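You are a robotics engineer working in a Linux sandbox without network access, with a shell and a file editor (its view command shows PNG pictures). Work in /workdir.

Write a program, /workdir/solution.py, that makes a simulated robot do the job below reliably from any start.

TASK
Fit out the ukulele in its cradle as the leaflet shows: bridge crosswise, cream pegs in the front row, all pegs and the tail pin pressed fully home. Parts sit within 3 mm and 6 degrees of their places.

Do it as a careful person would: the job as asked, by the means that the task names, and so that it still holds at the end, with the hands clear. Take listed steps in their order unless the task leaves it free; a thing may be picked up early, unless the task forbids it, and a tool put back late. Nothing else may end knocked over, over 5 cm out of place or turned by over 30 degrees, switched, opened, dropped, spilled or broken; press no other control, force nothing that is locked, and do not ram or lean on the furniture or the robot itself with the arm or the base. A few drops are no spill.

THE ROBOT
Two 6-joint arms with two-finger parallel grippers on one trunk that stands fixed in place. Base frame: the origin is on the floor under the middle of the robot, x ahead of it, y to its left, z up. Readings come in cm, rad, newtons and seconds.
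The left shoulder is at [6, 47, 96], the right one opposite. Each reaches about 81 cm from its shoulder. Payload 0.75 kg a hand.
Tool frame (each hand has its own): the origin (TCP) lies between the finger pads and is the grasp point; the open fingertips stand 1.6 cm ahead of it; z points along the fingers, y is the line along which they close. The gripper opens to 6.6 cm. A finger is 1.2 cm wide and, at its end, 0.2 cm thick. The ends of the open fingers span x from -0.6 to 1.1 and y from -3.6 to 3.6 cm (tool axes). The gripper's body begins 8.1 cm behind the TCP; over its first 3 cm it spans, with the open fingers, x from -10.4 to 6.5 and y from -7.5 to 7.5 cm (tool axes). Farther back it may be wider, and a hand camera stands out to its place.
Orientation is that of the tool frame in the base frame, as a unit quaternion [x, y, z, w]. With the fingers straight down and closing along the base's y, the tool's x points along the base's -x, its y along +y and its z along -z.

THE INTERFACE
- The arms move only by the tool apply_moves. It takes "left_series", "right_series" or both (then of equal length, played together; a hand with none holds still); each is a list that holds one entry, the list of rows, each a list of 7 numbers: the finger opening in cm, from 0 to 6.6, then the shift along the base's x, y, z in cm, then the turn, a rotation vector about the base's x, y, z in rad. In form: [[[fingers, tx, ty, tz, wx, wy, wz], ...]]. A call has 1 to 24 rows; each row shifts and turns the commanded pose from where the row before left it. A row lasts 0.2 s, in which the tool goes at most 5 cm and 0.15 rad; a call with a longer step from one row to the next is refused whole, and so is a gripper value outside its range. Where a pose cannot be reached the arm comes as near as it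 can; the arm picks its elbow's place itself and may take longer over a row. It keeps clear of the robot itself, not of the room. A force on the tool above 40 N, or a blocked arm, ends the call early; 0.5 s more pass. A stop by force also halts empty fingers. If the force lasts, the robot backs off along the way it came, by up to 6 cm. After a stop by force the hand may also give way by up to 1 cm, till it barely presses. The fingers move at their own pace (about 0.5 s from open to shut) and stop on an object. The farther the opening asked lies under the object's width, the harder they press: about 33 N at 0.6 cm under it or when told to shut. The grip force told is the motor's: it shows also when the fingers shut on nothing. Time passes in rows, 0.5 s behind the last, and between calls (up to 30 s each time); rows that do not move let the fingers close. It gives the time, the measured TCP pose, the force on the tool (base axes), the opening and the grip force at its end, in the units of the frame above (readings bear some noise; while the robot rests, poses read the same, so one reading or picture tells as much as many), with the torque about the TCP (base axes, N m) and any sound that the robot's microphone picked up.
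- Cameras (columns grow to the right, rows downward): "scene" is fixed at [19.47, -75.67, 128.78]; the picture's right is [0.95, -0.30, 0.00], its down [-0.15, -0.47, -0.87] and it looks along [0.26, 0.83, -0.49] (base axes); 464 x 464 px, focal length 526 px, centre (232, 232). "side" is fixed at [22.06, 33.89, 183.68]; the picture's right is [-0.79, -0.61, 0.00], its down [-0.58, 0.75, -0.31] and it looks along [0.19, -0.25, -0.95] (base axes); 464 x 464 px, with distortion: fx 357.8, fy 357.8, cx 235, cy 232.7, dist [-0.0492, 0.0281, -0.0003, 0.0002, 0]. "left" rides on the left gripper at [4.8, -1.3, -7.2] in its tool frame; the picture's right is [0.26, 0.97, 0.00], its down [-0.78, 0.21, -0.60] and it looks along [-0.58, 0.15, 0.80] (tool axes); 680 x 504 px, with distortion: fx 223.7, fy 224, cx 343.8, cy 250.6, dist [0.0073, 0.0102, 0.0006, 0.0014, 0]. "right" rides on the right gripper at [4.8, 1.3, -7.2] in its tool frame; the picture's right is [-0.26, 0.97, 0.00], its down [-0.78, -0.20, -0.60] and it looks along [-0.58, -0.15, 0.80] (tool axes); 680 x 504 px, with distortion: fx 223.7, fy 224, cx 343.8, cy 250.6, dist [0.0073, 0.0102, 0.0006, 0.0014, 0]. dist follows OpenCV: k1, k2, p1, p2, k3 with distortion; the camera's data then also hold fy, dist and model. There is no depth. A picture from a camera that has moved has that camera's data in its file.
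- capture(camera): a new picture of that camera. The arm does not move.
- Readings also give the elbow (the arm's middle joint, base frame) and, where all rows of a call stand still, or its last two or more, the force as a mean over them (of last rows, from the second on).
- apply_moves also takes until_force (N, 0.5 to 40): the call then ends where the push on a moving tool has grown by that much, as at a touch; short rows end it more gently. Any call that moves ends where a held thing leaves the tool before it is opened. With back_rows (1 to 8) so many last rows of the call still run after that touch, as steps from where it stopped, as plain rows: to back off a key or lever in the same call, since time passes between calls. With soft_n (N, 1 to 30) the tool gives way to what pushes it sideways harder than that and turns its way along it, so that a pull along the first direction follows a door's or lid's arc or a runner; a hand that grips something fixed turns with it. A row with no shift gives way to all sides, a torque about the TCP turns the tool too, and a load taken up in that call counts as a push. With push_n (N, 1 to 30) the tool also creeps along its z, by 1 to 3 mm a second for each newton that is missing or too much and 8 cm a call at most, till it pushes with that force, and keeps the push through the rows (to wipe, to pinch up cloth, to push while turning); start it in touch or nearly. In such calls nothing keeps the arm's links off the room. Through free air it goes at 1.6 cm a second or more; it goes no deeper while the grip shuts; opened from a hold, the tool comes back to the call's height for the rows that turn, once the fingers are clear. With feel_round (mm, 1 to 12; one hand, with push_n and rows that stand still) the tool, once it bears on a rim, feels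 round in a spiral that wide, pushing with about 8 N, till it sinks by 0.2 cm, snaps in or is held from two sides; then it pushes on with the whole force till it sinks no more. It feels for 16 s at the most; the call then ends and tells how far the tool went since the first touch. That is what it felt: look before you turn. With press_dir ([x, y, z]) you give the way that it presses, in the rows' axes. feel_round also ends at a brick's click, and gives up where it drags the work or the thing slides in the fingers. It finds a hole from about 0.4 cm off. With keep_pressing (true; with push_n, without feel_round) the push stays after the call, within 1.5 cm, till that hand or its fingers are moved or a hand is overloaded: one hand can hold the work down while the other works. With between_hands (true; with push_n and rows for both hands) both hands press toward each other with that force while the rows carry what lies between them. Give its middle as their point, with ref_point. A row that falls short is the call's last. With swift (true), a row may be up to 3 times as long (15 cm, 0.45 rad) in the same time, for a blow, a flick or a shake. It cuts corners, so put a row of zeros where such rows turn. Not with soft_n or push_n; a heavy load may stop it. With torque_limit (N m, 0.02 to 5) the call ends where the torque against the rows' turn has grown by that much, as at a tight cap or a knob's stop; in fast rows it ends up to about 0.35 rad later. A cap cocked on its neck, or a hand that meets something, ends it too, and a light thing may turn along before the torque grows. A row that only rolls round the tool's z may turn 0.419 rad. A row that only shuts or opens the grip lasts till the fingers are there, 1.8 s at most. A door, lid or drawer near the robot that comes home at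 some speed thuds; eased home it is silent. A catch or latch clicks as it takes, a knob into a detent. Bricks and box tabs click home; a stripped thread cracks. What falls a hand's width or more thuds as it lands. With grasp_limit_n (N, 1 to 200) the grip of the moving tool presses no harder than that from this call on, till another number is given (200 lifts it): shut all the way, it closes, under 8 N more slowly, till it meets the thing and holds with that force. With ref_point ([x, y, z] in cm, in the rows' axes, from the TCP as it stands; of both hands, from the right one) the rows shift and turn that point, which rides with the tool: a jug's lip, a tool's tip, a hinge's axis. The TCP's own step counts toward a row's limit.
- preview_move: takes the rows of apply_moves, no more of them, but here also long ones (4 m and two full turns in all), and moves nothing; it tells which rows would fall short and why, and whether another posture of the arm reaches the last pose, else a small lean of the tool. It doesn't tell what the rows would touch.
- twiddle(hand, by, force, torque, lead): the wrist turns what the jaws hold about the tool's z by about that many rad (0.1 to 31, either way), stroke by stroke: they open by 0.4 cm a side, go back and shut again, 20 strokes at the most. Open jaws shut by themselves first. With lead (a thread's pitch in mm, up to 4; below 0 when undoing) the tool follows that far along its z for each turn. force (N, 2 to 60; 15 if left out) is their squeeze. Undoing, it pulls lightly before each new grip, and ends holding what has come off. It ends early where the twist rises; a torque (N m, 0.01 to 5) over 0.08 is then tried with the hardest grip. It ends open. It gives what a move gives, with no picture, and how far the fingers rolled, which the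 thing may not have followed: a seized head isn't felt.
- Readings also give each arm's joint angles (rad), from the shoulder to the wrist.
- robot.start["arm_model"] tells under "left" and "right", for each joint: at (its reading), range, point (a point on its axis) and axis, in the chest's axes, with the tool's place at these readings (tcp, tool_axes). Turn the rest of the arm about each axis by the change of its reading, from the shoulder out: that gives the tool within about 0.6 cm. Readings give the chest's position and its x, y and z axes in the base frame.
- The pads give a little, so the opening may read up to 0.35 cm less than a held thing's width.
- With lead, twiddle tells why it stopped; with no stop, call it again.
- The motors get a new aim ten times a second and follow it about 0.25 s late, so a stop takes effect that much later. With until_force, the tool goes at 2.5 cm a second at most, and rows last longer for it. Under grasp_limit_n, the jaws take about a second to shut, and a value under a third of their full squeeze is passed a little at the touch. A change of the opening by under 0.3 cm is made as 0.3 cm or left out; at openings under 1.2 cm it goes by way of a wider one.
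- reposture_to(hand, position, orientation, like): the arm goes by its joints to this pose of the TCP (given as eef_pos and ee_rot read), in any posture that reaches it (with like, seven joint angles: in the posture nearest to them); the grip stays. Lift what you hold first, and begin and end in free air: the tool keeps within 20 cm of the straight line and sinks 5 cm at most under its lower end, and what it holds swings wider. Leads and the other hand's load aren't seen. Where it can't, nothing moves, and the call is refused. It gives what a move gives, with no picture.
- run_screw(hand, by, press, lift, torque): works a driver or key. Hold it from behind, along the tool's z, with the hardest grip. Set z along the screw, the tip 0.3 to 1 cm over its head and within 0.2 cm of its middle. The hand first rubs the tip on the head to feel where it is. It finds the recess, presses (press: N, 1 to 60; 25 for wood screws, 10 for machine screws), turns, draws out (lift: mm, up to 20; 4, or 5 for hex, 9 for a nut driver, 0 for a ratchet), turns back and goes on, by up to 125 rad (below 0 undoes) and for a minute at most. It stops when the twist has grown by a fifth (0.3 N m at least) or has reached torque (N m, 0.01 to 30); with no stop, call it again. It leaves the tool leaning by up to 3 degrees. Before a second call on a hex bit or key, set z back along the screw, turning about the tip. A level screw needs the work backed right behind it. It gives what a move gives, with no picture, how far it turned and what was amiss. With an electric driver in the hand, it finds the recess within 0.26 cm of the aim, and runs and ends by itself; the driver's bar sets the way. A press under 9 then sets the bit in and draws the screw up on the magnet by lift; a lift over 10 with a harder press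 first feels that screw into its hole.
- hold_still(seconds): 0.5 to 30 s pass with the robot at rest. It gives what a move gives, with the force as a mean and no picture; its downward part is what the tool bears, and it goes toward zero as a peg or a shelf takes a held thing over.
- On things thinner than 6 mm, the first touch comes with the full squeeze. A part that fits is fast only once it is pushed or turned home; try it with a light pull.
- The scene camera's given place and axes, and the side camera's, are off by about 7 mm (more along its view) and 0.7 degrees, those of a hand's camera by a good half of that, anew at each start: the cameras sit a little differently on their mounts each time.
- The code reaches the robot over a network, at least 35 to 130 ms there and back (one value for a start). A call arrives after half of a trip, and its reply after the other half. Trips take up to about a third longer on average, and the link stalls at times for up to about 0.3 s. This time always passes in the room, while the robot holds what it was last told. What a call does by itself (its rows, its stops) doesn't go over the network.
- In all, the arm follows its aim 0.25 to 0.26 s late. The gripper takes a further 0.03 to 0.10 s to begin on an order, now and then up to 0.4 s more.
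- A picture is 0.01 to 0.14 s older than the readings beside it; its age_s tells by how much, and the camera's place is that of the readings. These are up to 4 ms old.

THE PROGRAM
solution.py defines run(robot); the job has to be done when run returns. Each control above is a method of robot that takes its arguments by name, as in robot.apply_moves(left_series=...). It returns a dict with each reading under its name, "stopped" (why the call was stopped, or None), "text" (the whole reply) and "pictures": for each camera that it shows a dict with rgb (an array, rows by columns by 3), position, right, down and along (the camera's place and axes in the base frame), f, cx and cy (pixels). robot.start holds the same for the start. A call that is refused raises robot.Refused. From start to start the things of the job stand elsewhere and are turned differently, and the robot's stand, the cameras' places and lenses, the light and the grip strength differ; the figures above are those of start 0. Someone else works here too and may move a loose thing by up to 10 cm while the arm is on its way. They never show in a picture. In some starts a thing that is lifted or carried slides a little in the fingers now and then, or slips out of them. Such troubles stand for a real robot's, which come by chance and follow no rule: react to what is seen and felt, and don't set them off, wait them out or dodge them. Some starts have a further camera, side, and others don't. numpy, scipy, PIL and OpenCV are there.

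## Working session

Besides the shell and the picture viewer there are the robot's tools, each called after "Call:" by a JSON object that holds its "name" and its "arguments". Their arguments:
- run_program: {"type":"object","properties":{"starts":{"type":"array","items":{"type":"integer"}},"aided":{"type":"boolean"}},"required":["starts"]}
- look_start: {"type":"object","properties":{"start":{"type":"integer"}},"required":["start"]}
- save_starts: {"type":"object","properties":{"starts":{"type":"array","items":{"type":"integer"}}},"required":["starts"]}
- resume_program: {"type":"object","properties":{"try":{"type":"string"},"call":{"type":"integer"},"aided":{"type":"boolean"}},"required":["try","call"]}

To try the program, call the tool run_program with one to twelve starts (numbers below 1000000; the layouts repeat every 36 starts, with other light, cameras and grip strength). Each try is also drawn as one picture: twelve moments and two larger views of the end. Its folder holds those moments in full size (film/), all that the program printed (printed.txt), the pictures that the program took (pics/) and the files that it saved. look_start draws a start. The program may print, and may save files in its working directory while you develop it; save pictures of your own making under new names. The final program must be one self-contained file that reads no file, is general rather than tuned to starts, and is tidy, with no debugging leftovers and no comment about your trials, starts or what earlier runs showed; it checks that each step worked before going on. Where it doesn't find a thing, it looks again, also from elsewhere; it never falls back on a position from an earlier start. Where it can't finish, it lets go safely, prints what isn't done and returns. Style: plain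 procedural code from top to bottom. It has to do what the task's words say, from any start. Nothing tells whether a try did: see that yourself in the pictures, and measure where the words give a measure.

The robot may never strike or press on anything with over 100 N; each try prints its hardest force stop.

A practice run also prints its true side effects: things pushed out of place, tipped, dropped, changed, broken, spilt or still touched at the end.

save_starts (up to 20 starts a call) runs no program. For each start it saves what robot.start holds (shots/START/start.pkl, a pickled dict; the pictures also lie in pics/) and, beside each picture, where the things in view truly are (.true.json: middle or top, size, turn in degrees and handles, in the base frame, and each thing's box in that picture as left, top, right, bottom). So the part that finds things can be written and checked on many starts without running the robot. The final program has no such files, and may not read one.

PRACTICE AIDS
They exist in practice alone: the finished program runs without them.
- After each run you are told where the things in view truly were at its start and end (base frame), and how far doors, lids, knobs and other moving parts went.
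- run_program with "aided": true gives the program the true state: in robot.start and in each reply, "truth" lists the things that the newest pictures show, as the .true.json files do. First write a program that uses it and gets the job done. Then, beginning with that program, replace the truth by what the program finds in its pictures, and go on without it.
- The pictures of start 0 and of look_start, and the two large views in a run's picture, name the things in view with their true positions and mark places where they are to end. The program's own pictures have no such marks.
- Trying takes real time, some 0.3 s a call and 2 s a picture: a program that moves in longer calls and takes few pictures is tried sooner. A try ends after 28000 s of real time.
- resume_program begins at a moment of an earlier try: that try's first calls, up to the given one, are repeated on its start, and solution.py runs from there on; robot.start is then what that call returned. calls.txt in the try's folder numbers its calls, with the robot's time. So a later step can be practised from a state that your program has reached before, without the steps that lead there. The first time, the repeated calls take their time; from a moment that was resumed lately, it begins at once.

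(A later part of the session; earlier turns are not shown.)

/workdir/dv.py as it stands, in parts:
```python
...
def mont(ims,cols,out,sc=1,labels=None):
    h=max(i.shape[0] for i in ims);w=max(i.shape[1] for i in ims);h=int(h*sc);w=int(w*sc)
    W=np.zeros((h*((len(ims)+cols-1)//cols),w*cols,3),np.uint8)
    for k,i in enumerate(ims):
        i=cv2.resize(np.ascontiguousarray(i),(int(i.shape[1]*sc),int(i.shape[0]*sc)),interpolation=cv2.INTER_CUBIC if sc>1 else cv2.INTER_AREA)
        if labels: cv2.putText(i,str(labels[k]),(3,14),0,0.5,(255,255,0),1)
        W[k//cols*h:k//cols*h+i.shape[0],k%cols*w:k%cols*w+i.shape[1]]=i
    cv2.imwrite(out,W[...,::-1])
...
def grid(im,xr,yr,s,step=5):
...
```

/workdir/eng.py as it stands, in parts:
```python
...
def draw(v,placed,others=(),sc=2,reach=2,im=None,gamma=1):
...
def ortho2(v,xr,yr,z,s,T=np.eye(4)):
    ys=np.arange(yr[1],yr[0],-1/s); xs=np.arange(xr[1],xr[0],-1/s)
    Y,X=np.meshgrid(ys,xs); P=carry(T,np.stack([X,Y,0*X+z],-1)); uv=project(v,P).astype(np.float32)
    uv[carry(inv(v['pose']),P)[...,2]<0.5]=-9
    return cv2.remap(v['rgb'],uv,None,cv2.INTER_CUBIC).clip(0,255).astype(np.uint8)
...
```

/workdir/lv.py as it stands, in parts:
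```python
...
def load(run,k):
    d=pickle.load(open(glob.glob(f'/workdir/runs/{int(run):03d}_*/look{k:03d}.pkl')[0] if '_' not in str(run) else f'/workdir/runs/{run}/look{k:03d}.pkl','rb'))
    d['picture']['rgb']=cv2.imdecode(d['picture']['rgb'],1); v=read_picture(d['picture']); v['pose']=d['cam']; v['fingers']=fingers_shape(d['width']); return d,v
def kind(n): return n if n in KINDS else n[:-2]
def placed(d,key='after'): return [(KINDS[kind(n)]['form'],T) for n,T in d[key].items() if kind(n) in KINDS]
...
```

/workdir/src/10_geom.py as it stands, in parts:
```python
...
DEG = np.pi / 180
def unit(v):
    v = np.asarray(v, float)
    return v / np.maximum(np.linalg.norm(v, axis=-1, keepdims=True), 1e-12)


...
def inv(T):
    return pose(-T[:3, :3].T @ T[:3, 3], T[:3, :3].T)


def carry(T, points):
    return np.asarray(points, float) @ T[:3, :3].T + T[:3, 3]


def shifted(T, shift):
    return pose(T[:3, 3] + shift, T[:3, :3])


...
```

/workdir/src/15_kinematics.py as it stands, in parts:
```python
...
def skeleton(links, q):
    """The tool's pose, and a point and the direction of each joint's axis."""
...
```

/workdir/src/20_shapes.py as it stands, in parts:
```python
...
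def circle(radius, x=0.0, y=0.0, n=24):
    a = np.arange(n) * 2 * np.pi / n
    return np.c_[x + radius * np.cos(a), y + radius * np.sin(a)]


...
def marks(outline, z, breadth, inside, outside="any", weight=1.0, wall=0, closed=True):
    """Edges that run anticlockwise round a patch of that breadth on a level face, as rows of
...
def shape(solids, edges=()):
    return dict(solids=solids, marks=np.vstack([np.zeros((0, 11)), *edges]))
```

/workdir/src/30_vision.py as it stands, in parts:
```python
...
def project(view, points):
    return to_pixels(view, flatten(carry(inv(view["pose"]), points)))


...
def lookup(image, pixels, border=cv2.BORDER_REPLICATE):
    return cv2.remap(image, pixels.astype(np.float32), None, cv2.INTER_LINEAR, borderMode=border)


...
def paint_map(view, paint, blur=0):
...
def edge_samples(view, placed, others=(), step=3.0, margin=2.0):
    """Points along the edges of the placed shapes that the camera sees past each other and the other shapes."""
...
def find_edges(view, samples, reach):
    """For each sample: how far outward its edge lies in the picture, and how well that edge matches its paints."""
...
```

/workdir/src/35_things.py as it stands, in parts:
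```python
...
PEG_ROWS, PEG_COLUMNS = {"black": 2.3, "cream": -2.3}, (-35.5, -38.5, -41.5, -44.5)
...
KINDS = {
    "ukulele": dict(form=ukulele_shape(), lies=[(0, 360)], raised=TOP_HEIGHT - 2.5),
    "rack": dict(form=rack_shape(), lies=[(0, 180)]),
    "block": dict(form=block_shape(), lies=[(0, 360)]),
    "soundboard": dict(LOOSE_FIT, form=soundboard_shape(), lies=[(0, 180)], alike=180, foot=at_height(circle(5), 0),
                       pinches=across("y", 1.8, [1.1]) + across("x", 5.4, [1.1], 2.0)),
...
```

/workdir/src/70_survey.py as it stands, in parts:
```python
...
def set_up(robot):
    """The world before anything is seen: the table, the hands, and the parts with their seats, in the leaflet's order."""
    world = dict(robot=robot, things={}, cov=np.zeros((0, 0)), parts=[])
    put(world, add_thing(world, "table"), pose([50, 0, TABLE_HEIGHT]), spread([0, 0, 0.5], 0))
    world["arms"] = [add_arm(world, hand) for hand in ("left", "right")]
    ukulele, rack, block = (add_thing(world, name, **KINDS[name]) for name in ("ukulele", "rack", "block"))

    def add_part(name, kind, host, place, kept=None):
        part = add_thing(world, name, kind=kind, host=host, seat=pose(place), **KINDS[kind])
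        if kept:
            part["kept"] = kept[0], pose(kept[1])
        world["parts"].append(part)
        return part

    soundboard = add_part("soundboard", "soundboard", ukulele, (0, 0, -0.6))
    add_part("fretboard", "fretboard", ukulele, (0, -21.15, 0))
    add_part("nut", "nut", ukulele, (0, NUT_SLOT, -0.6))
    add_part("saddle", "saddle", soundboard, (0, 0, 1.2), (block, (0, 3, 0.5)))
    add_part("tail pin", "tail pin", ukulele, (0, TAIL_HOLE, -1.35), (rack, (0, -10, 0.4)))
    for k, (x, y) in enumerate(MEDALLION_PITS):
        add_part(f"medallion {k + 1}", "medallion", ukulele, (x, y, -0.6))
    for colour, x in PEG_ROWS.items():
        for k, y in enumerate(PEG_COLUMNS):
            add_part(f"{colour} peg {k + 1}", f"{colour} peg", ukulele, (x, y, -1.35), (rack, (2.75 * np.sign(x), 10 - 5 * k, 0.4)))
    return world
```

```bash
cd /workdir && awk '$1>=657 && $1<=696' runs/014_start12/m.txt | cut -c1-175
```

```text
657 see_standing True [42.44, -30.95, 74.5] uku 0.91/372 rac 0.00/0 bla 0.59/22
658 see_standing False None uku 0.94/308 rac 0.00/0 bla 0.32/18
658 pick black peg 1 False right cost 0.04 w 1.6 tilt 9.58 False
659 find black peg 1 True [42.27, -30.98, 74.52] 0.08
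660 see_standing True [42.29, -31.06, 74.52] uku 0.90/384 rac 0.00/0 bla 0.62/23
661 see_standing True [42.3, -31.08, 74.51] uku 0.92/298 rac 0.00/0 bla 0.62/26
662 see_held [-15.9, -2.65, -0.34] [0.1, -0.8, -0.0] F [-2, -2, -10] w 1.45 [0.81, -0.02, 4.21] uku 0.91/298 bla 0.76/30 bla 0.76/29
662 pick black peg 1 True right cost 0.04 w 1.6 tilt 9.6 False
663 see_held [0.07, -0.0, 1.59] [0.3, 0.4, 0.0] F [-31, -8, 0] w 1.45 [0.8, -0.03, 4.23] uku 0.82/278 bla 0.83/35
664 see_held [-0.02, 0.0, 0.44] [-0.0, -0.1, -0.0] F [22, 6, 1] w 1.45 [0.81, -0.03, 4.24] uku 0.83/279 bla 0.80/33
664 trim 2 [0.33, 0.08, 0.9] [-0.2, -0.6, -0.0]
664 sink 1.21 [0.01, 0.02, -0.35] [-0.6, 0.5, 0.0]
665 see_held [-0.07, 0.06, -0.33] [-0.5, 0.4, 0.0] F [1, 0, 6] w 1.45 [0.82, -0.03, 4.24] uku 0.84/303 bla 0.86/34
665 call 2149 apply_moves {, 'heard': 'snap'
666 see_held [-0.05, 0.06, -1.43] [-0.0, -0.4, -0.0] F [-11, -3, 15] w 1.45 [0.82, -0.02, 4.24] uku 0.81/271 bla 0.74/32 bla 0.79/33
667 inspect black peg 1 True proud -0.01 [-0.01, 0.01, -1.36] [-0.3, -0.3, 0.0] uku 0.85/295 bla 0.82/40
667 fit_part ===== black peg 1 True 31 calls; now 2154 t 3810.8 cpu 612.41 wall 5053.13
668 see_standing True [42.37, -36.07, 74.49] uku 0.75/219 rac 1.00/249 bla 0.77/33
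669 see_standing True [42.36, -36.12, 74.49] uku 0.73/125 rac 1.00/293 bla 0.75/41
670 see_held [-15.95, -4.72, -0.41] [-1.6, -0.4, 0.0] F [-3, -1, -10] w 1.43 [0.84, 0.01, 4.29] uku 0.78/202 bla 0.84/33
670 pick black peg 2 True right cost 0.07 w 1.6 tilt 9.7 False
671 see_held [-0.1, -0.09, 1.59] [0.0, 0.1, 0.0] F [5, 2, 6] w 1.43 [0.83, 0.01, 4.3] uku 0.69/395 bla 0.81/30
672 see_held [-0.07, -0.03, 0.41] [-0.1, 0.5, 0.0] F [2, 0, 5] w 1.43 [0.83, 0.01, 4.31] uku 0.71/381 bla 0.73/28 bla 0.81/30
672 trim 4 [0.2, 0.01, 0.49] [-0.3, -0.3, 0.0]
672 sink 0.79 [-0.01, -0.06, -0.27] [-0.6, 0.4, 0.0]
673 see_held [0.0, -0.01, -0.29] [-0.4, 0.3, 0.0] F [-12, -3, 4] w 1.43 [0.82, 0.02, 4.31] uku 0.73/406 bla 0.75/28 bla 0.80/29
673 call 2176 apply_moves {, 'heard': 'snap'
674 see_held [0.01, 0.02, -1.39] [0.2, -0.3, -0.0] F [12, 4, 16] w 1.43 [0.81, 0.02, 4.32] uku 0.74/387 bla 0.72/31 bla 0.77/33
675 inspect black peg 2 True proud -0.1 [-0.0, 0.01, -1.45] [0.1, -0.1, -0.0] uku 0.81/320 bla 0.72/36
675 fit_part ===== black peg 2 True 27 calls; now 2181 t 3861.4 cpu 617.96 wall 5118.28
676 see_standing True [42.36, -41.09, 74.48] uku 0.87/179 rac 1.00/254 bla 0.76/32
677 see_standing True [42.36, -41.1, 74.48] uku 0.71/84 rac 1.00/199 bla 0.76/41
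678 see_held [-15.95, -6.77, -0.3] [-2.7, -0.4, 0.0] F [-2, 0, -10] w 1.45 [0.72, 0.02, 4.34] uku 0.85/152 bla 0.78/26 bla 0.79/27
678 pick black peg 3 True right cost 0.07 w 1.6 tilt 9.69 False
679 see_held [-0.27, 0.01, 1.54] [0.2, 0.0, -0.0] F [4, 1, 5] w 1.45 [0.72, 0.03, 4.35] uku 0.68/306 bla 0.80/29
680 see_held [0.06, 0.05, 0.5] [0.0, 0.1, 0.0] F [-18, -3, 2] w 1.45 [0.72, 0.03, 4.36] uku 0.67/334 bla 0.78/29 bla 0.80/29
680 trim 3 [0.26, 0.02, 0.71] [-0.4, -0.3, 0.0]
680 sink 1.01 [-0.01, -0.04, -0.16] [-0.7, 0.5, 0.0]
680 sink 0.29 [-0.02, -0.04, -0.31] [-0.7, 0.6, 0.0]
681 see_held [0.02, -0.01, -0.31] [-0.7, 0.6, 0.0] F [-15, -4, 4] w 1.45 [0.71, 0.03, 4.37] uku 0.66/332 bla 0.69/25 bla 0.84/28
682 see_held [0.07, 0.05, -1.19] [-0.2, -0.0, 0.0] F [9, 2, 15] w 1.45 [0.73, 0.02, 4.36] uku 0.63/327 bla 0.80/32
682 call 2204 apply_moves {, 'heard': 'snap'
683 see_held [0.02, 0.04, -1.36] [0.0, -0.1, -0.0] F [12, 4, 18] w 1.45 [0.73, 0.02, 4.34] uku 0.62/321 bla 0.85/34
684 inspect black peg 3 True proud -0.05 [-0.01, 0.01, -1.4] [-0.2, -0.2, 0.0] uku 0.68/289 bla 0.62/31
684 fit_part ===== black peg 3 True 28 calls; now 2209 t 3907.9 cpu 623.75 wall 5187.26
685 see_standing True [42.38, -46.02, 74.48] uku 0.65/100 rac 1.00/240 bla 0.66/29
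686 see_standing True [42.4, -46.0, 74.48] uku 0.55/81 rac 0.99/284 bla 0.79/45
687 see_held [-15.97, -8.57, -0.29] [0.4, -0.5, -0.0] F [-2, 0, -9] w 1.43 [0.82, -0.03, 4.27] uku 0.58/62 bla 0.84/33
687 pick black peg 4 True right cost 0.09 w 1.6 tilt 9.7 False
688 see_held [0.06, -0.13, 1.82] [-0.7, -0.5, 0.0] F [5, 0, 6] w 1.43 [0.82, -0.03, 4.27] uku 0.62/171 bla 0.92/35
689 see_held [-0.11, -0.04, 0.35] [-0.3, 0.3, 0.0] F [-3, 0, 4] w 1.43 [0.82, -0.04, 4.27] uku 0.65/180 bla 0.84/32
689 trim 1 [0.11, 0.04, 0.43] [-0.1, -0.3, -0.0]
689 sink 0.73 [-0.03, 0.02, -0.11] [-0.2, 0.2, 0.0]
689 sink 0.34 [-0.02, 0.0, -0.24] [-0.2, 0.3, 0.0]
690 see_held [0.03, -0.02, -0.28] [-0.2, 0.1, 0.0] F [-3, -1, 5] w 1.43 [0.81, -0.04, 4.28] uku 0.61/176 bla 0.86/33
691 see_held [0.05, 0.03, -0.99] [0.3, -0.2, -0.0] F [0, 1, 17] w 1.43 [0.82, -0.03, 4.27] uku 0.60/176 bla 0.88/38
692 see_held [0.05, 0.03, -0.99] [-0.0, -0.2, -0.0] F [-4, -1, 20] w 1.43 [0.82, -0.03, 4.27] uku 0.59/183 bla 0.81/35
693 inspect black peg 4 True proud 0.34 [0.0, 0.01, -1.02] [-0.8, 0.7, 0.0] uku 0.72/153 bla 0.72/36
695 call 2244 apply_moves {, 'heard': 'snap'
695 press 18
696 inspect black peg 4 True proud 0.02 [-0.01, 0.01, -1.34] [-0.6, -2.0, 0.0] uku 0.64/127 bla 0.69/33
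696 fit_part ===== black peg 4 True 38 calls; now 2247 t 3966.3 cpu 630.79 wall 5266.87
```

```bash
cd /workdir && awk '$1>=707 && $1<=745' runs/014_start12/m.txt | cut -c1-165 | head -48; python3 lv.py 14 708 709 711 713 716 720 730 740 760 800 r=40 s=300 && echo ok
```

```text
707 see_standing True [36.88, -36.04, 74.48] uku 0.70/128 rac 1.00/256 cre 0.60/27
708 see_standing True [36.88, -36.05, 74.49] uku 0.18/34 rac 0.99/267 cre 0.67/38
709 see_held [-16.85, -4.83, -0.57] [-1.3, 1.6, 0.0] F [-2, -3, -11] w 1.45 [0.69, -0.04, 4.56] uku 0.47/78 cre 0.39/14 cre 0.61/25
709 pick cream peg 2 True right cost 0.18 w 1.6 tilt 9.61 False
710 see_held [-0.49, -0.06, 1.8] [-0.4, 0.9, 0.0] F [-12, -3, 1] w 1.45 [0.82, -0.01, 4.42] uku 0.75/250 cre 0.67/39 cre 0.76/44
711 see_held [-0.08, 0.02, 0.54] [-0.3, 0.1, 0.0] F [0, 2, 5] w 1.45 [0.85, -0.01, 4.34] uku 0.73/239 cre 0.71/42 cre 0.76/45
711 trim 1 [0.2, 0.05, 0.61] [-0.0, -0.4, -0.0]
711 sink 0.91 [0.09, 0.04, 0.1] [-0.1, -0.1, 0.0]
711 sink 0.55 [0.25, 0.1, 0.09] [0.0, -0.4, -0.0]
712 see_held [0.24, 0.1, 0.11] [-0.2, -0.3, 0.0] F [-12, -4, 8] w 1.45 [0.87, -0.02, 4.29] uku 0.71/251 cre 0.74/44 cre 0.80/47
713 see_held [0.42, 0.21, 0.69] [-0.0, -0.6, -0.0] F [0, 1, -8] w 1.45 [0.88, -0.02, 4.27] uku 0.77/273 cre 0.77/44 cre 0.76/46
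714 see_held [0.13, 0.04, 0.7] [0.2, -0.4, -0.0] F [16, 6, -4] w 1.45 [0.9, -0.03, 4.24] uku 0.74/251 cre 0.71/42 cre 0.80/50
714 trim 3 [0.3, 0.05, 0.8] [0.3, -0.9, -0.0]
714 sink 1.11 [0.11, 0.01, 0.15] [0.2, -0.4, -0.0]
714 sink 0.6 [0.11, 0.01, 0.15] [0.2, -0.3, -0.0]
715 see_held [0.14, 0.01, 0.17] [0.1, -0.4, -0.0] F [-7, -2, 10] w 1.45 [0.9, -0.03, 4.22] uku 0.71/241 cre 0.72/41 cre 0.80/49
715 trim 6 [0.12, 0.04, 0.3] [0.3, -0.5, -0.0]
715 sink 0.6 [0.09, 0.11, 0.21] [0.5, -0.4, -0.0]
715 sink 0.67 [0.1, 0.11, 0.2] [0.5, -0.4, -0.0]
716 see_held [0.14, 0.11, 0.2] [0.5, -0.5, -0.0] F [2, 1, 13] w 1.45 [0.91, -0.03, 4.2] uku 0.69/238 cre 0.67/39 cre 0.76/46
716 trim 2 [0.11, 0.03, 0.24] [0.3, -0.4, -0.0]
716 sink 0.55 [0.08, 0.07, 0.21] [0.5, -0.2, -0.0]
716 sink 0.67 [0.09, 0.09, 0.21] [0.5, -0.3, -0.0]
717 see_held [0.12, 0.07, 0.21] [0.5, -0.4, -0.0] F [-7, -2, 10] w 1.45 [0.92, -0.03, 4.18] uku 0.73/253 cre 0.77/45 cre 0.76/45
717 trim 4 [0.06, -0.03, 0.28] [1.0, -0.1, -0.0]
717 sink 0.59 [0.07, 0.05, 0.25] [1.2, -0.2, -0.0]
717 sink 0.71 [0.08, 0.05, 0.24] [1.1, -0.2, -0.0]
718 see_held [0.14, 0.07, 0.23] [1.1, -0.3, -0.0] F [-1, 0, 13] w 1.45 [0.93, -0.03, 4.16] uku 0.72/252 cre 0.79/47 cre 0.82/48
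718 trim 1 [0.15, -0.05, 0.3] [1.0, -0.4, -0.0]
718 sink 0.61 [0.14, 0.01, 0.27] [1.1, -0.4, -0.0]
718 sink 0.73 [0.15, 0.02, 0.26] [1.2, -0.4, -0.0]
719 see_held [0.17, 0.02, 0.25] [1.1, -0.3, -0.0] F [-1, 0, 12] w 1.45 [0.93, -0.03, 4.14] uku 0.72/255 cre 0.78/48 cre 0.78/48
719 trim 2 [0.08, 0.08, 0.3] [1.2, -0.2, -0.0]
719 sink 0.61 [0.06, 0.13, 0.27] [1.3, -0.1, -0.0]
719 sink 0.73 [-0.16, -0.03, -0.09] [0.9, 0.5, 0.0]
720 see_held [-0.1, -0.05, -0.12] [1.0, 0.6, 0.0] F [-10, -3, 6] w 1.45 [0.96, -0.03, 4.12] uku 0.66/235 cre 0.77/45 cre 0.74/42
721 see_held [-0.04, -0.03, 0.86] [1.1, 0.6, 0.0] F [6, 1, -8] w 1.45 [0.97, -0.03, 4.11] uku 0.74/252 cre 0.78/47 cre 0.78/48
721 trim 3 [0.32, -0.02, 1.02] [1.3, -0.2, -0.0]
721 sink 1.33 [0.07, -0.09, 0.25] [1.0, 0.5, 0.0]
721 sink 0.71 [0.07, -0.1, 0.25] [0.8, 0.5, 0.0]
722 see_held [0.11, -0.08, 0.26] [0.9, 0.5, 0.0] F [-8, -3, 10] w 1.45 [0.98, -0.03, 4.11] uku 0.73/248 cre 0.72/44 cre 0.74/45
722 trim 3 [0.17, 0.1, 0.39] [1.2, 0.4, 0.0]
722 sink 0.69 [0.15, 0.13, 0.29] [1.3, 0.4, 0.0]
722 sink 0.74 [0.16, 0.13, 0.29] [1.4, 0.5, 0.0]
723 see_held [0.2, 0.14, 0.28] [1.4, 0.7, 0.0] F [-17, -6, 9] w 1.45 [0.99, -0.03, 4.09] uku 0.75/267 cre 0.73/44 cre 0.78/48
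723 trim 8 [0.1, 0.08, 0.47] [1.2, 0.9, 0.0]
723 sink 0.77 [-0.14, -0.04, -0.08] [0.9, 1.7, 0.0]
723 sink 0.38 [-0.13, -0.04, -0.13] [0.9, 1.7, 0.0]
ok
```

View /workdir/v/a.png

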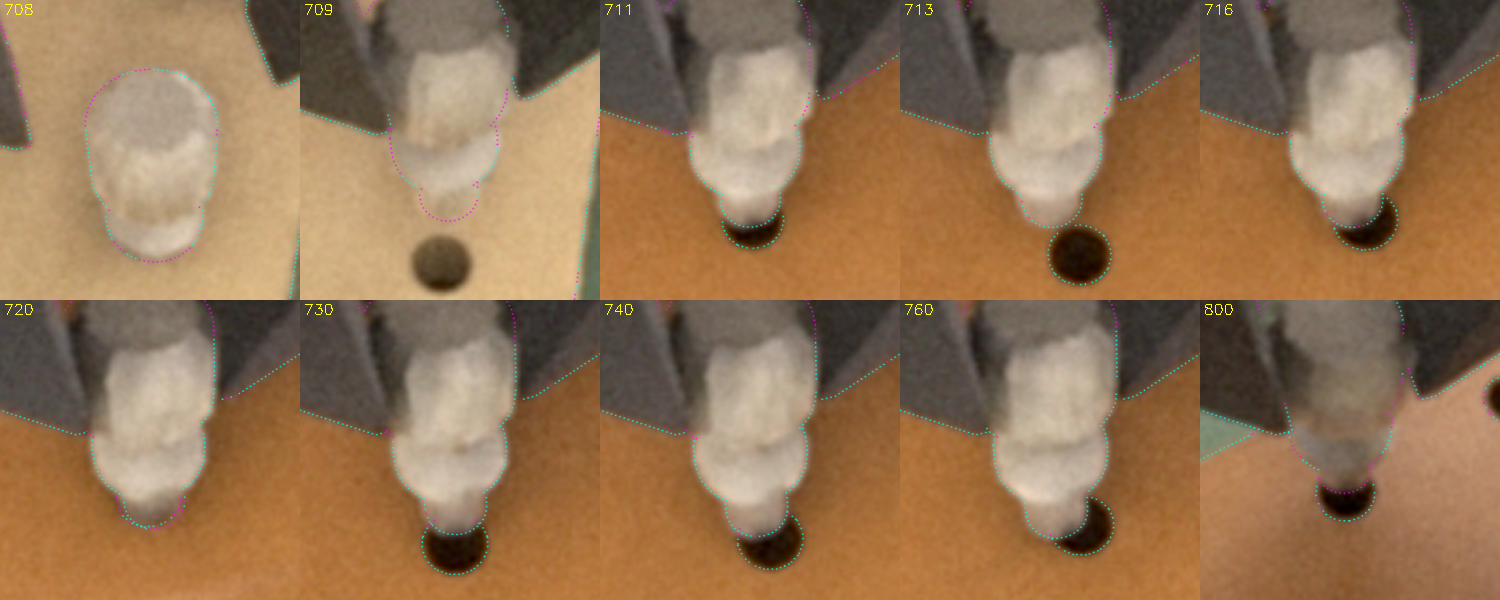

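```bash
cd /workdir && cat > t13.py <<'E'
from lv import *
def grow(v,form,T,others,g,zfix=None):
    # edge offsets with profile in power g coding, lateral pose free, returns grow
    s=edge_samples(v,[(form,T)],others,step=1.5)
    pixels,outward=s['pixels'],s['outward']
    o0,q=find_edges(v,s,2)
    steps=np.arange(-12,13)/4
    line=(pixels+o0[:,None]*outward)[:,None]+steps[:,None]*outward[:,None]
    along=(outward[:,::-1]*[1,-1])[:,None]
    pr=sum(lookup((v['rgb']/255)**g,line+a*along) for a in (-0.8,0,0.8))/3
    c=pr[:,-3:].mean(1)-pr[:,:3].mean(1); u=((pr-pr[:,:3].mean(1)[:,None])*c[:,None]).sum(-1)/(c*c).sum(-1)[:,None]
    o=o0+(0.5-u.mean(1))*6.25
    J=np.c_[outward,np.ones(len(o))]; w=q*s['weight']*(abs(o-o0)<1)
    r=[]
    for oo in (o0,o):
        x=np.linalg.solve((J.T*w)@J+1e-3*np.eye(3),(J.T*w)@oo); r.append(x[2])
    return r
for name,ks,z in (('cream peg 2',[711,712,713,716,720,730,740,760],4.39),('black peg 1',[663,664,665],4.2),('black peg 2',[671,672,673],4.28),('black peg 3',[679,680,681],4.35),('tail pin',[347,348,349],None)):
    for k in ks:
        d,v=load(14,k); A=d['after'][d['hand']]; T=d['after'][name]; L=inv(A)@T; cam=v['pose'][:3,3]
        if z:
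            ray=unit(T[:3,3]-cam); T=shifted(T,ray*(z-L[2,3])/(ray@A[:3,2]))
        f=KINDS[kind(name)]['form']; oth=[(v['fingers'],A)]
        U=d['after']['ukulele']; holes=shape([],[marks(circle(0.435,x,y,16),0,0.85,'ink','orange') for x in PEG_ROWS.values() for y in PEG_COLUMNS])
        print(name,k,np.round([*grow(v,f,T,oth,1),grow(v,f,T,oth,2.2)[1]],2),'holes',np.round([*grow(v,holes,U,oth+[(f,T)],1),grow(v,holes,U,oth+[(f,T)],2.2)[1]],2) if 'peg' in name else '')
E
python3 t13.py
```

```text
cream peg 2 711 [0.47 0.47 0.23] holes [-0.42 -0.34  0.1 ]
cream peg 2 712 [0.49 0.45 0.21] holes [-0.4  -0.35  0.11]
cream peg 2 713 [0.49 0.47 0.21] holes [-0.42 -0.38  0.07]
cream peg 2 716 [0.54 0.51 0.28] holes [-0.41 -0.33  0.11]
cream peg 2 720 [ 0.26  0.22 -0.02] holes [-0.37 -0.34  0.12]
cream peg 2 730 [0.34 0.28 0.01] holes [-0.43 -0.37  0.07]
cream peg 2 740 [ 0.2   0.1  -0.15] holes [-0.42 -0.35  0.09]
cream peg 2 760 [0.28 0.32 0.07] holes [-0.46 -0.37  0.08]
black peg 1 663 [-0.25 -0.22  0.04] holes [-0.52 -0.48  0.05]
black peg 1 664 [-0.26 -0.23  0.06] holes [-0.46 -0.4   0.12]
black peg 1 665 [-0.2  -0.12  0.15] holes [-0.46 -0.4   0.11]
black peg 2 671 [-0.45 -0.33  0.08] holes [-0.42 -0.38  0.1 ]
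black peg 2 672 [-0.41 -0.29  0.16] holes [-0.38 -0.31  0.15]
black peg 2 673 [-0.4  -0.36  0.05] holes [-0.35 -0.31  0.16]
black peg 3 679 [-0.38 -0.28  0.18] holes [-0.44 -0.39  0.1 ]
black peg 3 680 [-0.29 -0.23  0.08] holes [-0.37 -0.32  0.15]
black peg 3 681 [-0.43 -0.37 -0.05] holes [-0.36 -0.31  0.15]
tail pin 347 [0.23 0.18 0.14] holes 
tail pin 348 [0.11 0.26 0.3 ] holes 
tail pin 349 [ 0.08  0.03 -0.11] holes 
```

```bash
cd /workdir && cat > t14.py <<'E'
from eng import *
M=pickle.load(open('runs/014_start12/moves.pkl','rb'))
rows=[]
for m in M:
    if not m['ran'] or m['astray'] or m['look']>800: continue
    T,P,A=skeleton(m['links'],m['q']); 
    tw=np.cross(A,P[3]-P)@m['force']/100; tt=np.cross(A,T[:3,3]-P)@m['force']/100
    rows.append(np.r_[(m['aim']-m['q'])[:3]/DEG,tw[:3],tt[:3],m['q'][2],m['hand']=='left',m['look']])
R=np.array(rows); R=R[R[:,9]>0.5]
for h in (0,1):
  S=R[R[:,10]==h]
  for j in range(3):
    for nm,c in (('wrist',3),('tcp',6)):
        X=np.c_[S[:,c+j],np.ones(len(S))]; y=S[:,j]; w=np.ones(len(S))
        for _ in range(10):
            b=np.linalg.lstsq(X*w[:,None],y*w,rcond=None)[0]; r=y-X@b; w=1/np.sqrt(1+(r/0.2)**2)
        print(h,j,nm,len(S),'K',round(1/b[0]/DEG,1),'off',b[1].round(2),'res',np.percentile(abs(r),[50,90,99]).round(2))
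D=pickle.load(open('runs/015_start12/x3.pkl','rb'))
X=[];Y=[]
for d in D:
    T,P,A=skeleton(d['links'],d['q']); F=np.array(d['F']); Mm=np.array(d['M'])
    X.append(np.r_[np.cross(A,P[3]-P)@F/100, np.cross(A,T[:3,3]-P)@F/100+A@Mm, A@Mm]); Y.append((d['aim']-d['q'])/DEG)
X=np.array(X);Y=np.array(Y)
for j in range(6):
    print(j,[ (round(np.polyfit(X[:,c+j],Y[:,j],1)[0]**-1/DEG), np.corrcoef(X[:,c+j],Y[:,j])[0,1].round(2)) for c in (0,6,12) if X[:,c+j].std()>1e-6], Y[:,j].std().round(2))
E
python3 t14.py
```

```text
0 0 wrist 1073 K -280.7 off 0.09 res [0.1  0.33 0.61]
0 0 tcp 1073 K -796.4 off 0.11 res [0.12 0.36 0.65]
0 1 wrist 1073 K -177.8 off -1.27 res [0.37 0.87 1.56]
0 1 tcp 1073 K -229.4 off -1.2 res [0.66 1.6  2.71]
0 2 wrist 1073 K -442.3 off -0.32 res [0.27 1.31 2.72]
0 2 tcp 1073 K -794.2 off -0.32 res [0.26 1.24 2.7 ]
1 0 wrist 188 K -207.4 off -0.02 res [0.08 0.2  0.28]
1 0 tcp 188 K -1282.2 off 0.01 res [0.11 0.27 0.48]
1 1 wrist 188 K -149.3 off -1.1 res [0.2  0.52 0.82]
1 1 tcp 188 K -175.9 off -1.33 res [0.5  1.77 2.78]
1 2 wrist 188 K -313.1 off -0.26 res [0.18 0.54 1.04]
1 2 tcp 188 K -651.6 off -0.25 res [0.2  0.53 1.34]
0 [(-487, np.float64(-0.44)), (-532, np.float64(-0.44)), (107, np.float64(0.19))] 0.09
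1 [(-237, np.float64(-0.75)), (-1013, np.float64(-0.4)), (4191, np.float64(0.02))] 0.22
2 [(-777, np.float64(-0.38)), (-2191, np.float64(-0.29)), (439, np.float64(0.17))] 0.23
3 [(-793, np.float64(-0.09)), (1264, np.float64(0.03))] 0.09
4 [(-680, np.float64(-0.42)), (-209, np.float64(-0.28))] 0.3
5 [(305, np.float64(0.1)), (305, np.float64(0.1))] 0.06
```

```bash
cd /workdir && awk '$1>=16 && $1<=24' runs/014_start12/m.txt | cut -c1-165 | head -14; python3 lv.py 14 4 16 17 18 19 20 full raw && echo ok
```

```text
16 see_standing True [34.5, -8.93, 74.74] fre 0.28/32 fre 0.24/19 fre 0.77/217
17 see_standing True [34.53, -11.28, 74.68] fre 0.36/5 fre 0.29/4 fre 0.64/244
17 pick fretboard False right cost 2.66 w 4.2 tilt 5.01 False
18 see_standing True [34.4, -14.61, 74.6] fre 0.72/229 fre 0.24/20 fre 0.65/212
18 pick fretboard False right cost 0.53 w 4.2 tilt 10.02 False
19 see_standing True [34.62, -8.67, 74.55] fre 0.12/2 fre 0.29/40 fre 0.77/213
19 pick fretboard False right cost 0.06 w 4.2 tilt 15.02 False
20 see_standing True [34.54, -9.02, 74.68] fre 0.40/46 fre 0.42/30 fre 0.77/222
21 see_standing True [34.63, -8.48, 74.51] fre 0.63/215 fre 0.53/78 fre 0.66/225
22 see_held [-21.38, 5.35, -1.43] [-0.6, -14.6, -0.9] F [-2, -2, -10] w 4.1 [-1.34, -0.01, 2.14] uku 0.52/101 fre 0.76/296 fre 0.85/353
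22 pick fretboard True right cost 1.0 w 4.2 tilt 5.02 False
23 see_held [-0.22, -0.15, 1.76] [-0.5, 0.2, -0.6] F [-28, -17, -2] w 4.1 [-1.34, -0.01, 2.14] uku 0.31/65 fre 0.84/326
24 see_held [0.04, 0.14, 0.44] [0.2, -0.1, -0.1] F [-26, -15, 1] w 4.1 [-1.34, -0.01, 2.14] uku 0.32/75 fre 0.80/313
24 trim 9 [0.39, 0.26, 1.71] [0.5, -0.4, 0.5]
ok
```

View /workdir/v/a.png

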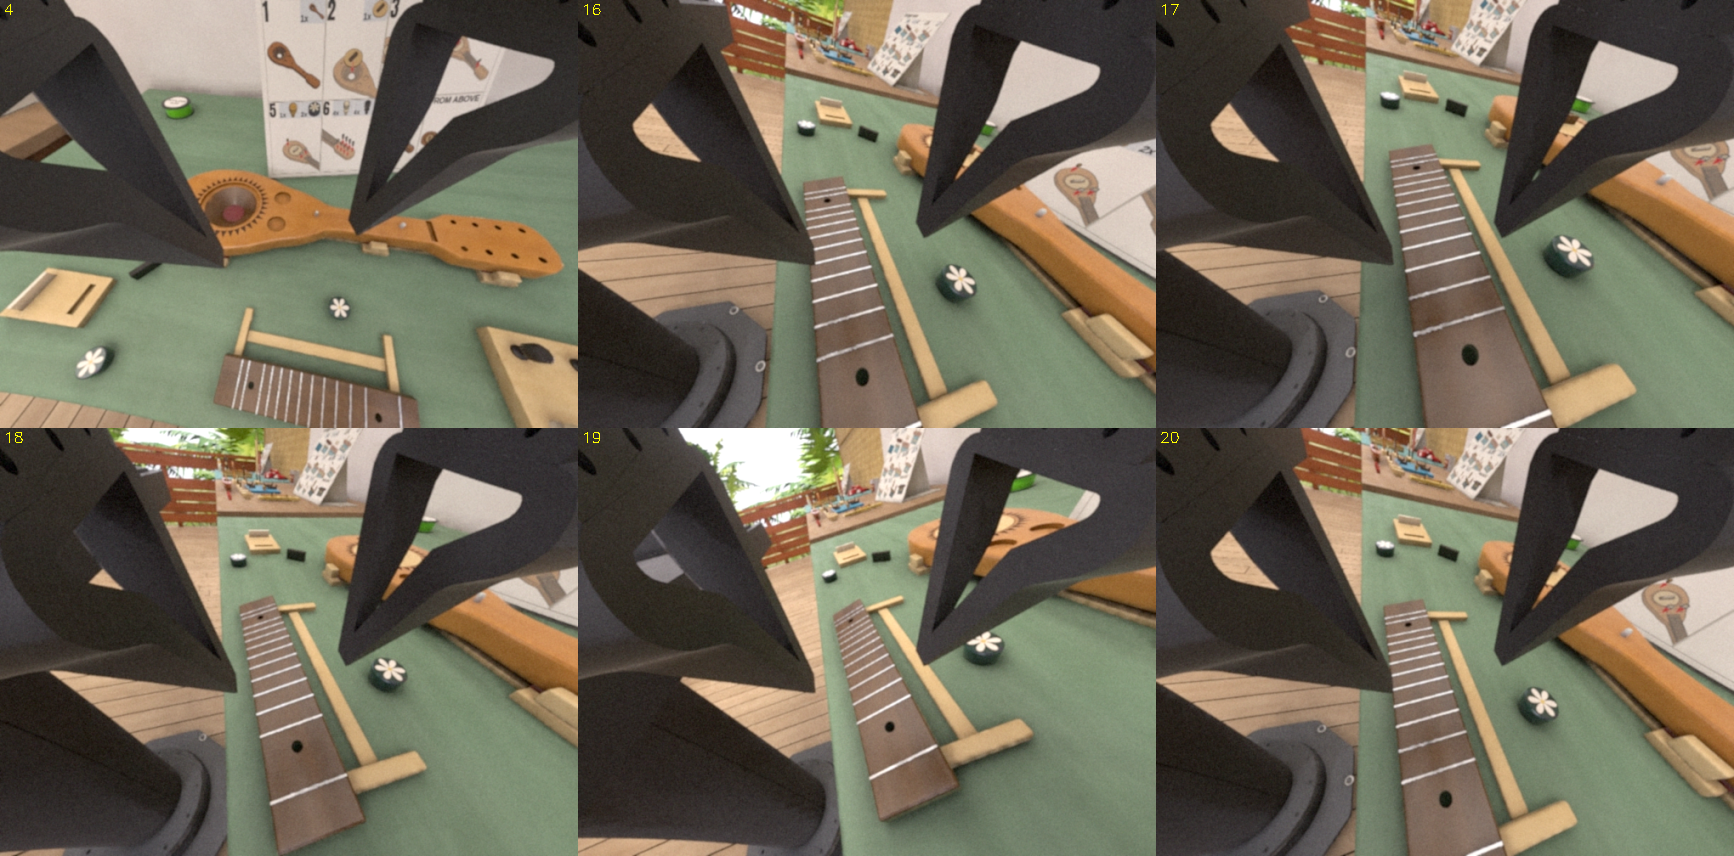

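```bash
cd /workdir && awk '$1>=22 && $1<=171' runs/014_start12/m.txt | grep see_held | awk 'NR%12==0' | cut -c1-150; cat > t15.py <<'E'
from lv import *
ims=[]
for k in (4,18,19,22,23,60):
    d,v=load(14,k); T=d['after']['fretboard']
    im=ortho2(v,(-2.6,2.6),(-12,12),0.8,40,T); ims.append(grid(im,(-2.6,2.6),(-12,12),40))
mont(ims,2,'v/a.png',0.9,[4,18,19,22,23,60])
E
python3 t15.py && echo ok; python3 - <<'E'
import json,glob
for st in range(36):
    for f in glob.glob(f'/workdir/shots/{st}/pics/*scene.true.json'):
        for t in json.load(open(f))['things']:
            if 'fretboard' in t['name']: print(st,t['centre'],round(t.get('turn_deg',t.get('turn',0))) ,end=' | ')
E
```

```text
33 see_held [0.03, 0.09, -0.05] [-0.1, 1.1, -0.2] F [8, 4, 8] w 4.1 [-1.32, -0.01, 2.13] uku 0.32/82 fre 0.81/318
45 see_held [0.01, 0.13, 0.62] [0.2, -0.1, -0.1] F [30, 18, -4] w 4.1 [-1.28, -0.01, 2.18] uku 0.30/58 fre 0.79/314 fre 0.78/317
57 see_held [-0.03, 0.09, 0.86] [0.1, -0.9, -0.3] F [-1, -1, -8] w 4.1 [-1.27, -0.01, 2.21] uku 0.33/55 fre 0.81/329
69 see_held [0.1, 0.23, 0.52] [0.1, -0.5, -0.1] F [28, 16, -5] w 4.1 [-1.29, -0.01, 2.14] uku 0.28/60 fre 0.77/309 fre 0.74/311
81 see_held [2.71, 1.79, 3.78] [2.3, 0.1, -1.0] F [2, 0, 0] w 4.1 [-1.26, -0.02, 2.11] uku 0.34/59 fre 0.85/339
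96 see_held [-0.19, -0.04, 2.69] [-0.7, -0.8, -1.1] F [1, 0, -8] w 4.1 [0.36, -0.01, 1.88] uku 0.43/35 fre 0.71/123 fre 0.66/158
108 see_held [-0.06, -0.05, 0.49] [-0.1, 0.0, -0.4] F [26, 14, -5] w 4.1 [0.33, -0.0, 1.84] uku 0.43/42 fre 0.68/130 fre 0.64/163
120 see_held [-0.07, 0.13, -0.25] [0.2, 0.2, -0.0] F [-9, -4, 6] w 4.1 [-0.09, -0.02, 2.03] uku 0.41/31 fre 0.64/168 fre 0.65/165
132 see_held [-0.14, 0.22, -0.26] [-0.7, 0.4, 0.0] F [-21, -11, 7] w 4.1 [-1.16, -0.02, 2.65] uku 0.45/22 fre 0.71/282 fre 0.71/288
144 see_held [-0.03, 0.11, 0.69] [-0.2, 0.1, -0.1] F [4, 1, -8] w 4.1 [-1.12, -0.02, 2.71] uku 0.33/11 fre 0.73/275 fre 0.75/297
156 see_held [-0.15, 0.15, 0.68] [0.1, 0.3, 0.0] F [9, 3, -9] w 4.1 [-1.03, -0.02, 2.8] uku 0.32/8 fre 0.74/275 fre 0.75/290
ok
0 [46.8, 6.0, 75.2] 0 | 1 [44.1, 11.0, 75.1] 0 | 2 [41.1, 3.0, 75.1] 0 | 3 [42.5, -8.1, 75.1] 0 | 4 [39.0, -4.3, 75.1] 0 | 5 [40.5, -12.9, 75.0] 0 | 6 [37.8, -8.6, 75.2] 0 | 7 [41.4, -3.7, 75.0] 0 | 8 [44.1, -0.6, 75.2] 0 | 9 [41.2, -14.3, 75.1] 0 | 10 [38.7, -8.9, 75.2] 0 | 11 [37.7, -9.0, 75.2] 0 | 12 [34.3, -8.7, 75.0] 0 | 13 [47.3, 1.8, 75.0] 0 | 14 [40.2, -8.8, 75.2] 0 | 15 [37.9, -13.8, 74.9] 0 | 16 [42.9, 6.1, 75.2] 0 | 17 [37.8, -3.9, 75.1] 0 | 18 [38.4, -13.1, 75.1] 0 | 19 [39.2, -8.3, 75.2] 0 | 20 [40.0, -8.9, 75.2] 0 | 21 [41.6, -12.4, 75.0] 0 | 22 [38.7, -4.2, 75.1] 0 | 23 [43.2, 6.3, 75.2] 0 | 24 [38.5, -8.5, 75.2] 0 | 25 [34.9, -0.6, 75.1] 0 | 26 [34.9, -12.4, 75.0] 0 | 27 [43.2, 2.0, 75.2] 0 | 28 [41.5, -12.4, 75.0] 0 | 29 [39.5, -10.0, 75.2] 0 | 30 [35.8, -8.4, 75.2] 0 | 31 [34.8, -2.3, 75.1] 0 | 32 [44.8, 6.1, 75.2] 0 | 33 [42.5, -0.3, 75.2] 0 | 34 [42.2, -9.2, 74.9] 0 | 35 [37.0, -1.8, 75.2] 0 | 
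```

View /workdir/v/a.png

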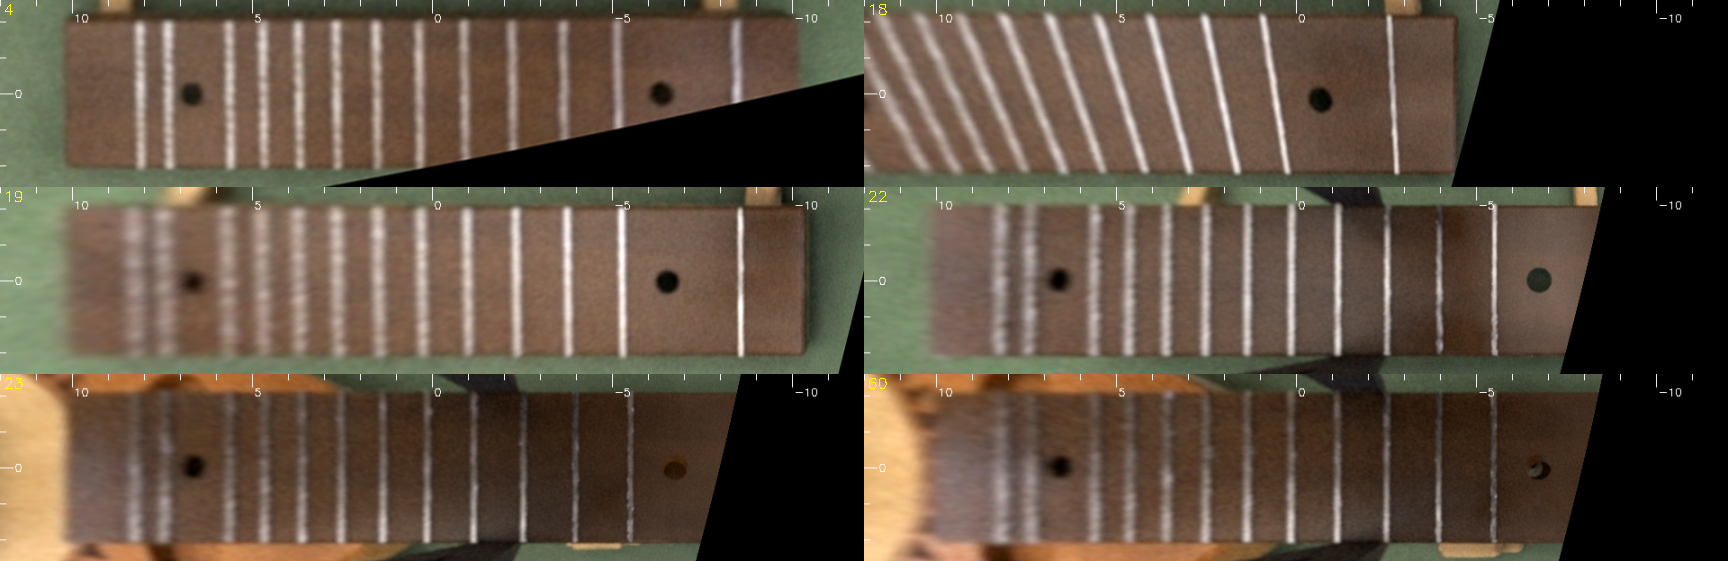

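```bash
cd /workdir && cat > t16.py <<'E'
from lv import *
ims=[]
for k in (23,24):
    d,v=load(14,k); A=d['after'][d['hand']]
    ims.append(draw(v,placed(d)+[(v['fingers'],A)],sc=2)[::-1,::-1][100:800,300:1100])
    s=edge_samples(v,[(KINDS['ukulele']['form'],d['after']['ukulele'])],[(v['fingers'],A),(KINDS['fretboard']['form'],d['after']['fretboard'])])
    paint_map(v,0); U=d['after']['ukulele']
    for p in ([0,-7.5,0],[5,-5.5,0],[7,0,0],[0,7.3,0],[-5,-7,0],[3,-12,0],[-3,-12,0]):
        px=project(v,carry(U,p)); print(k,p,lookup(v['maps']['hue'],px[None,None])[0,0].round(2))
mont(ims,2,'v/a.png',1)
E
python3 t16.py && echo ok
```

```text
23 [0, -7.5, 0] [ 0.3   0.14 -0.28]
23 [5, -5.5, 0] [ 0.6  -0.37  0.  ]
23 [7, 0, 0] [ 0.56 -0.26  0.03]
23 [0, 7.3, 0] [0.39 0.13 0.34]
23 [-5, -7, 0] [ 0.47 -0.13 -0.69]
23 [3, -12, 0] [ 0.39  0.02 -0.66]
23 [-3, -12, 0] [ 0.54 -0.2   0.06]
24 [0, -7.5, 0] [ 0.36  0.15 -0.3 ]
24 [5, -5.5, 0] [ 0.58 -0.32  0.04]
24 [7, 0, 0] [ 0.54 -0.21  0.08]
24 [0, 7.3, 0] [0.37 0.15 0.38]
24 [-5, -7, 0] [ 0.37  0.05 -0.96]
24 [3, -12, 0] [ 0.39  0.03 -0.47]
24 [-3, -12, 0] [ 0.54 -0.18  0.07]
ok
```

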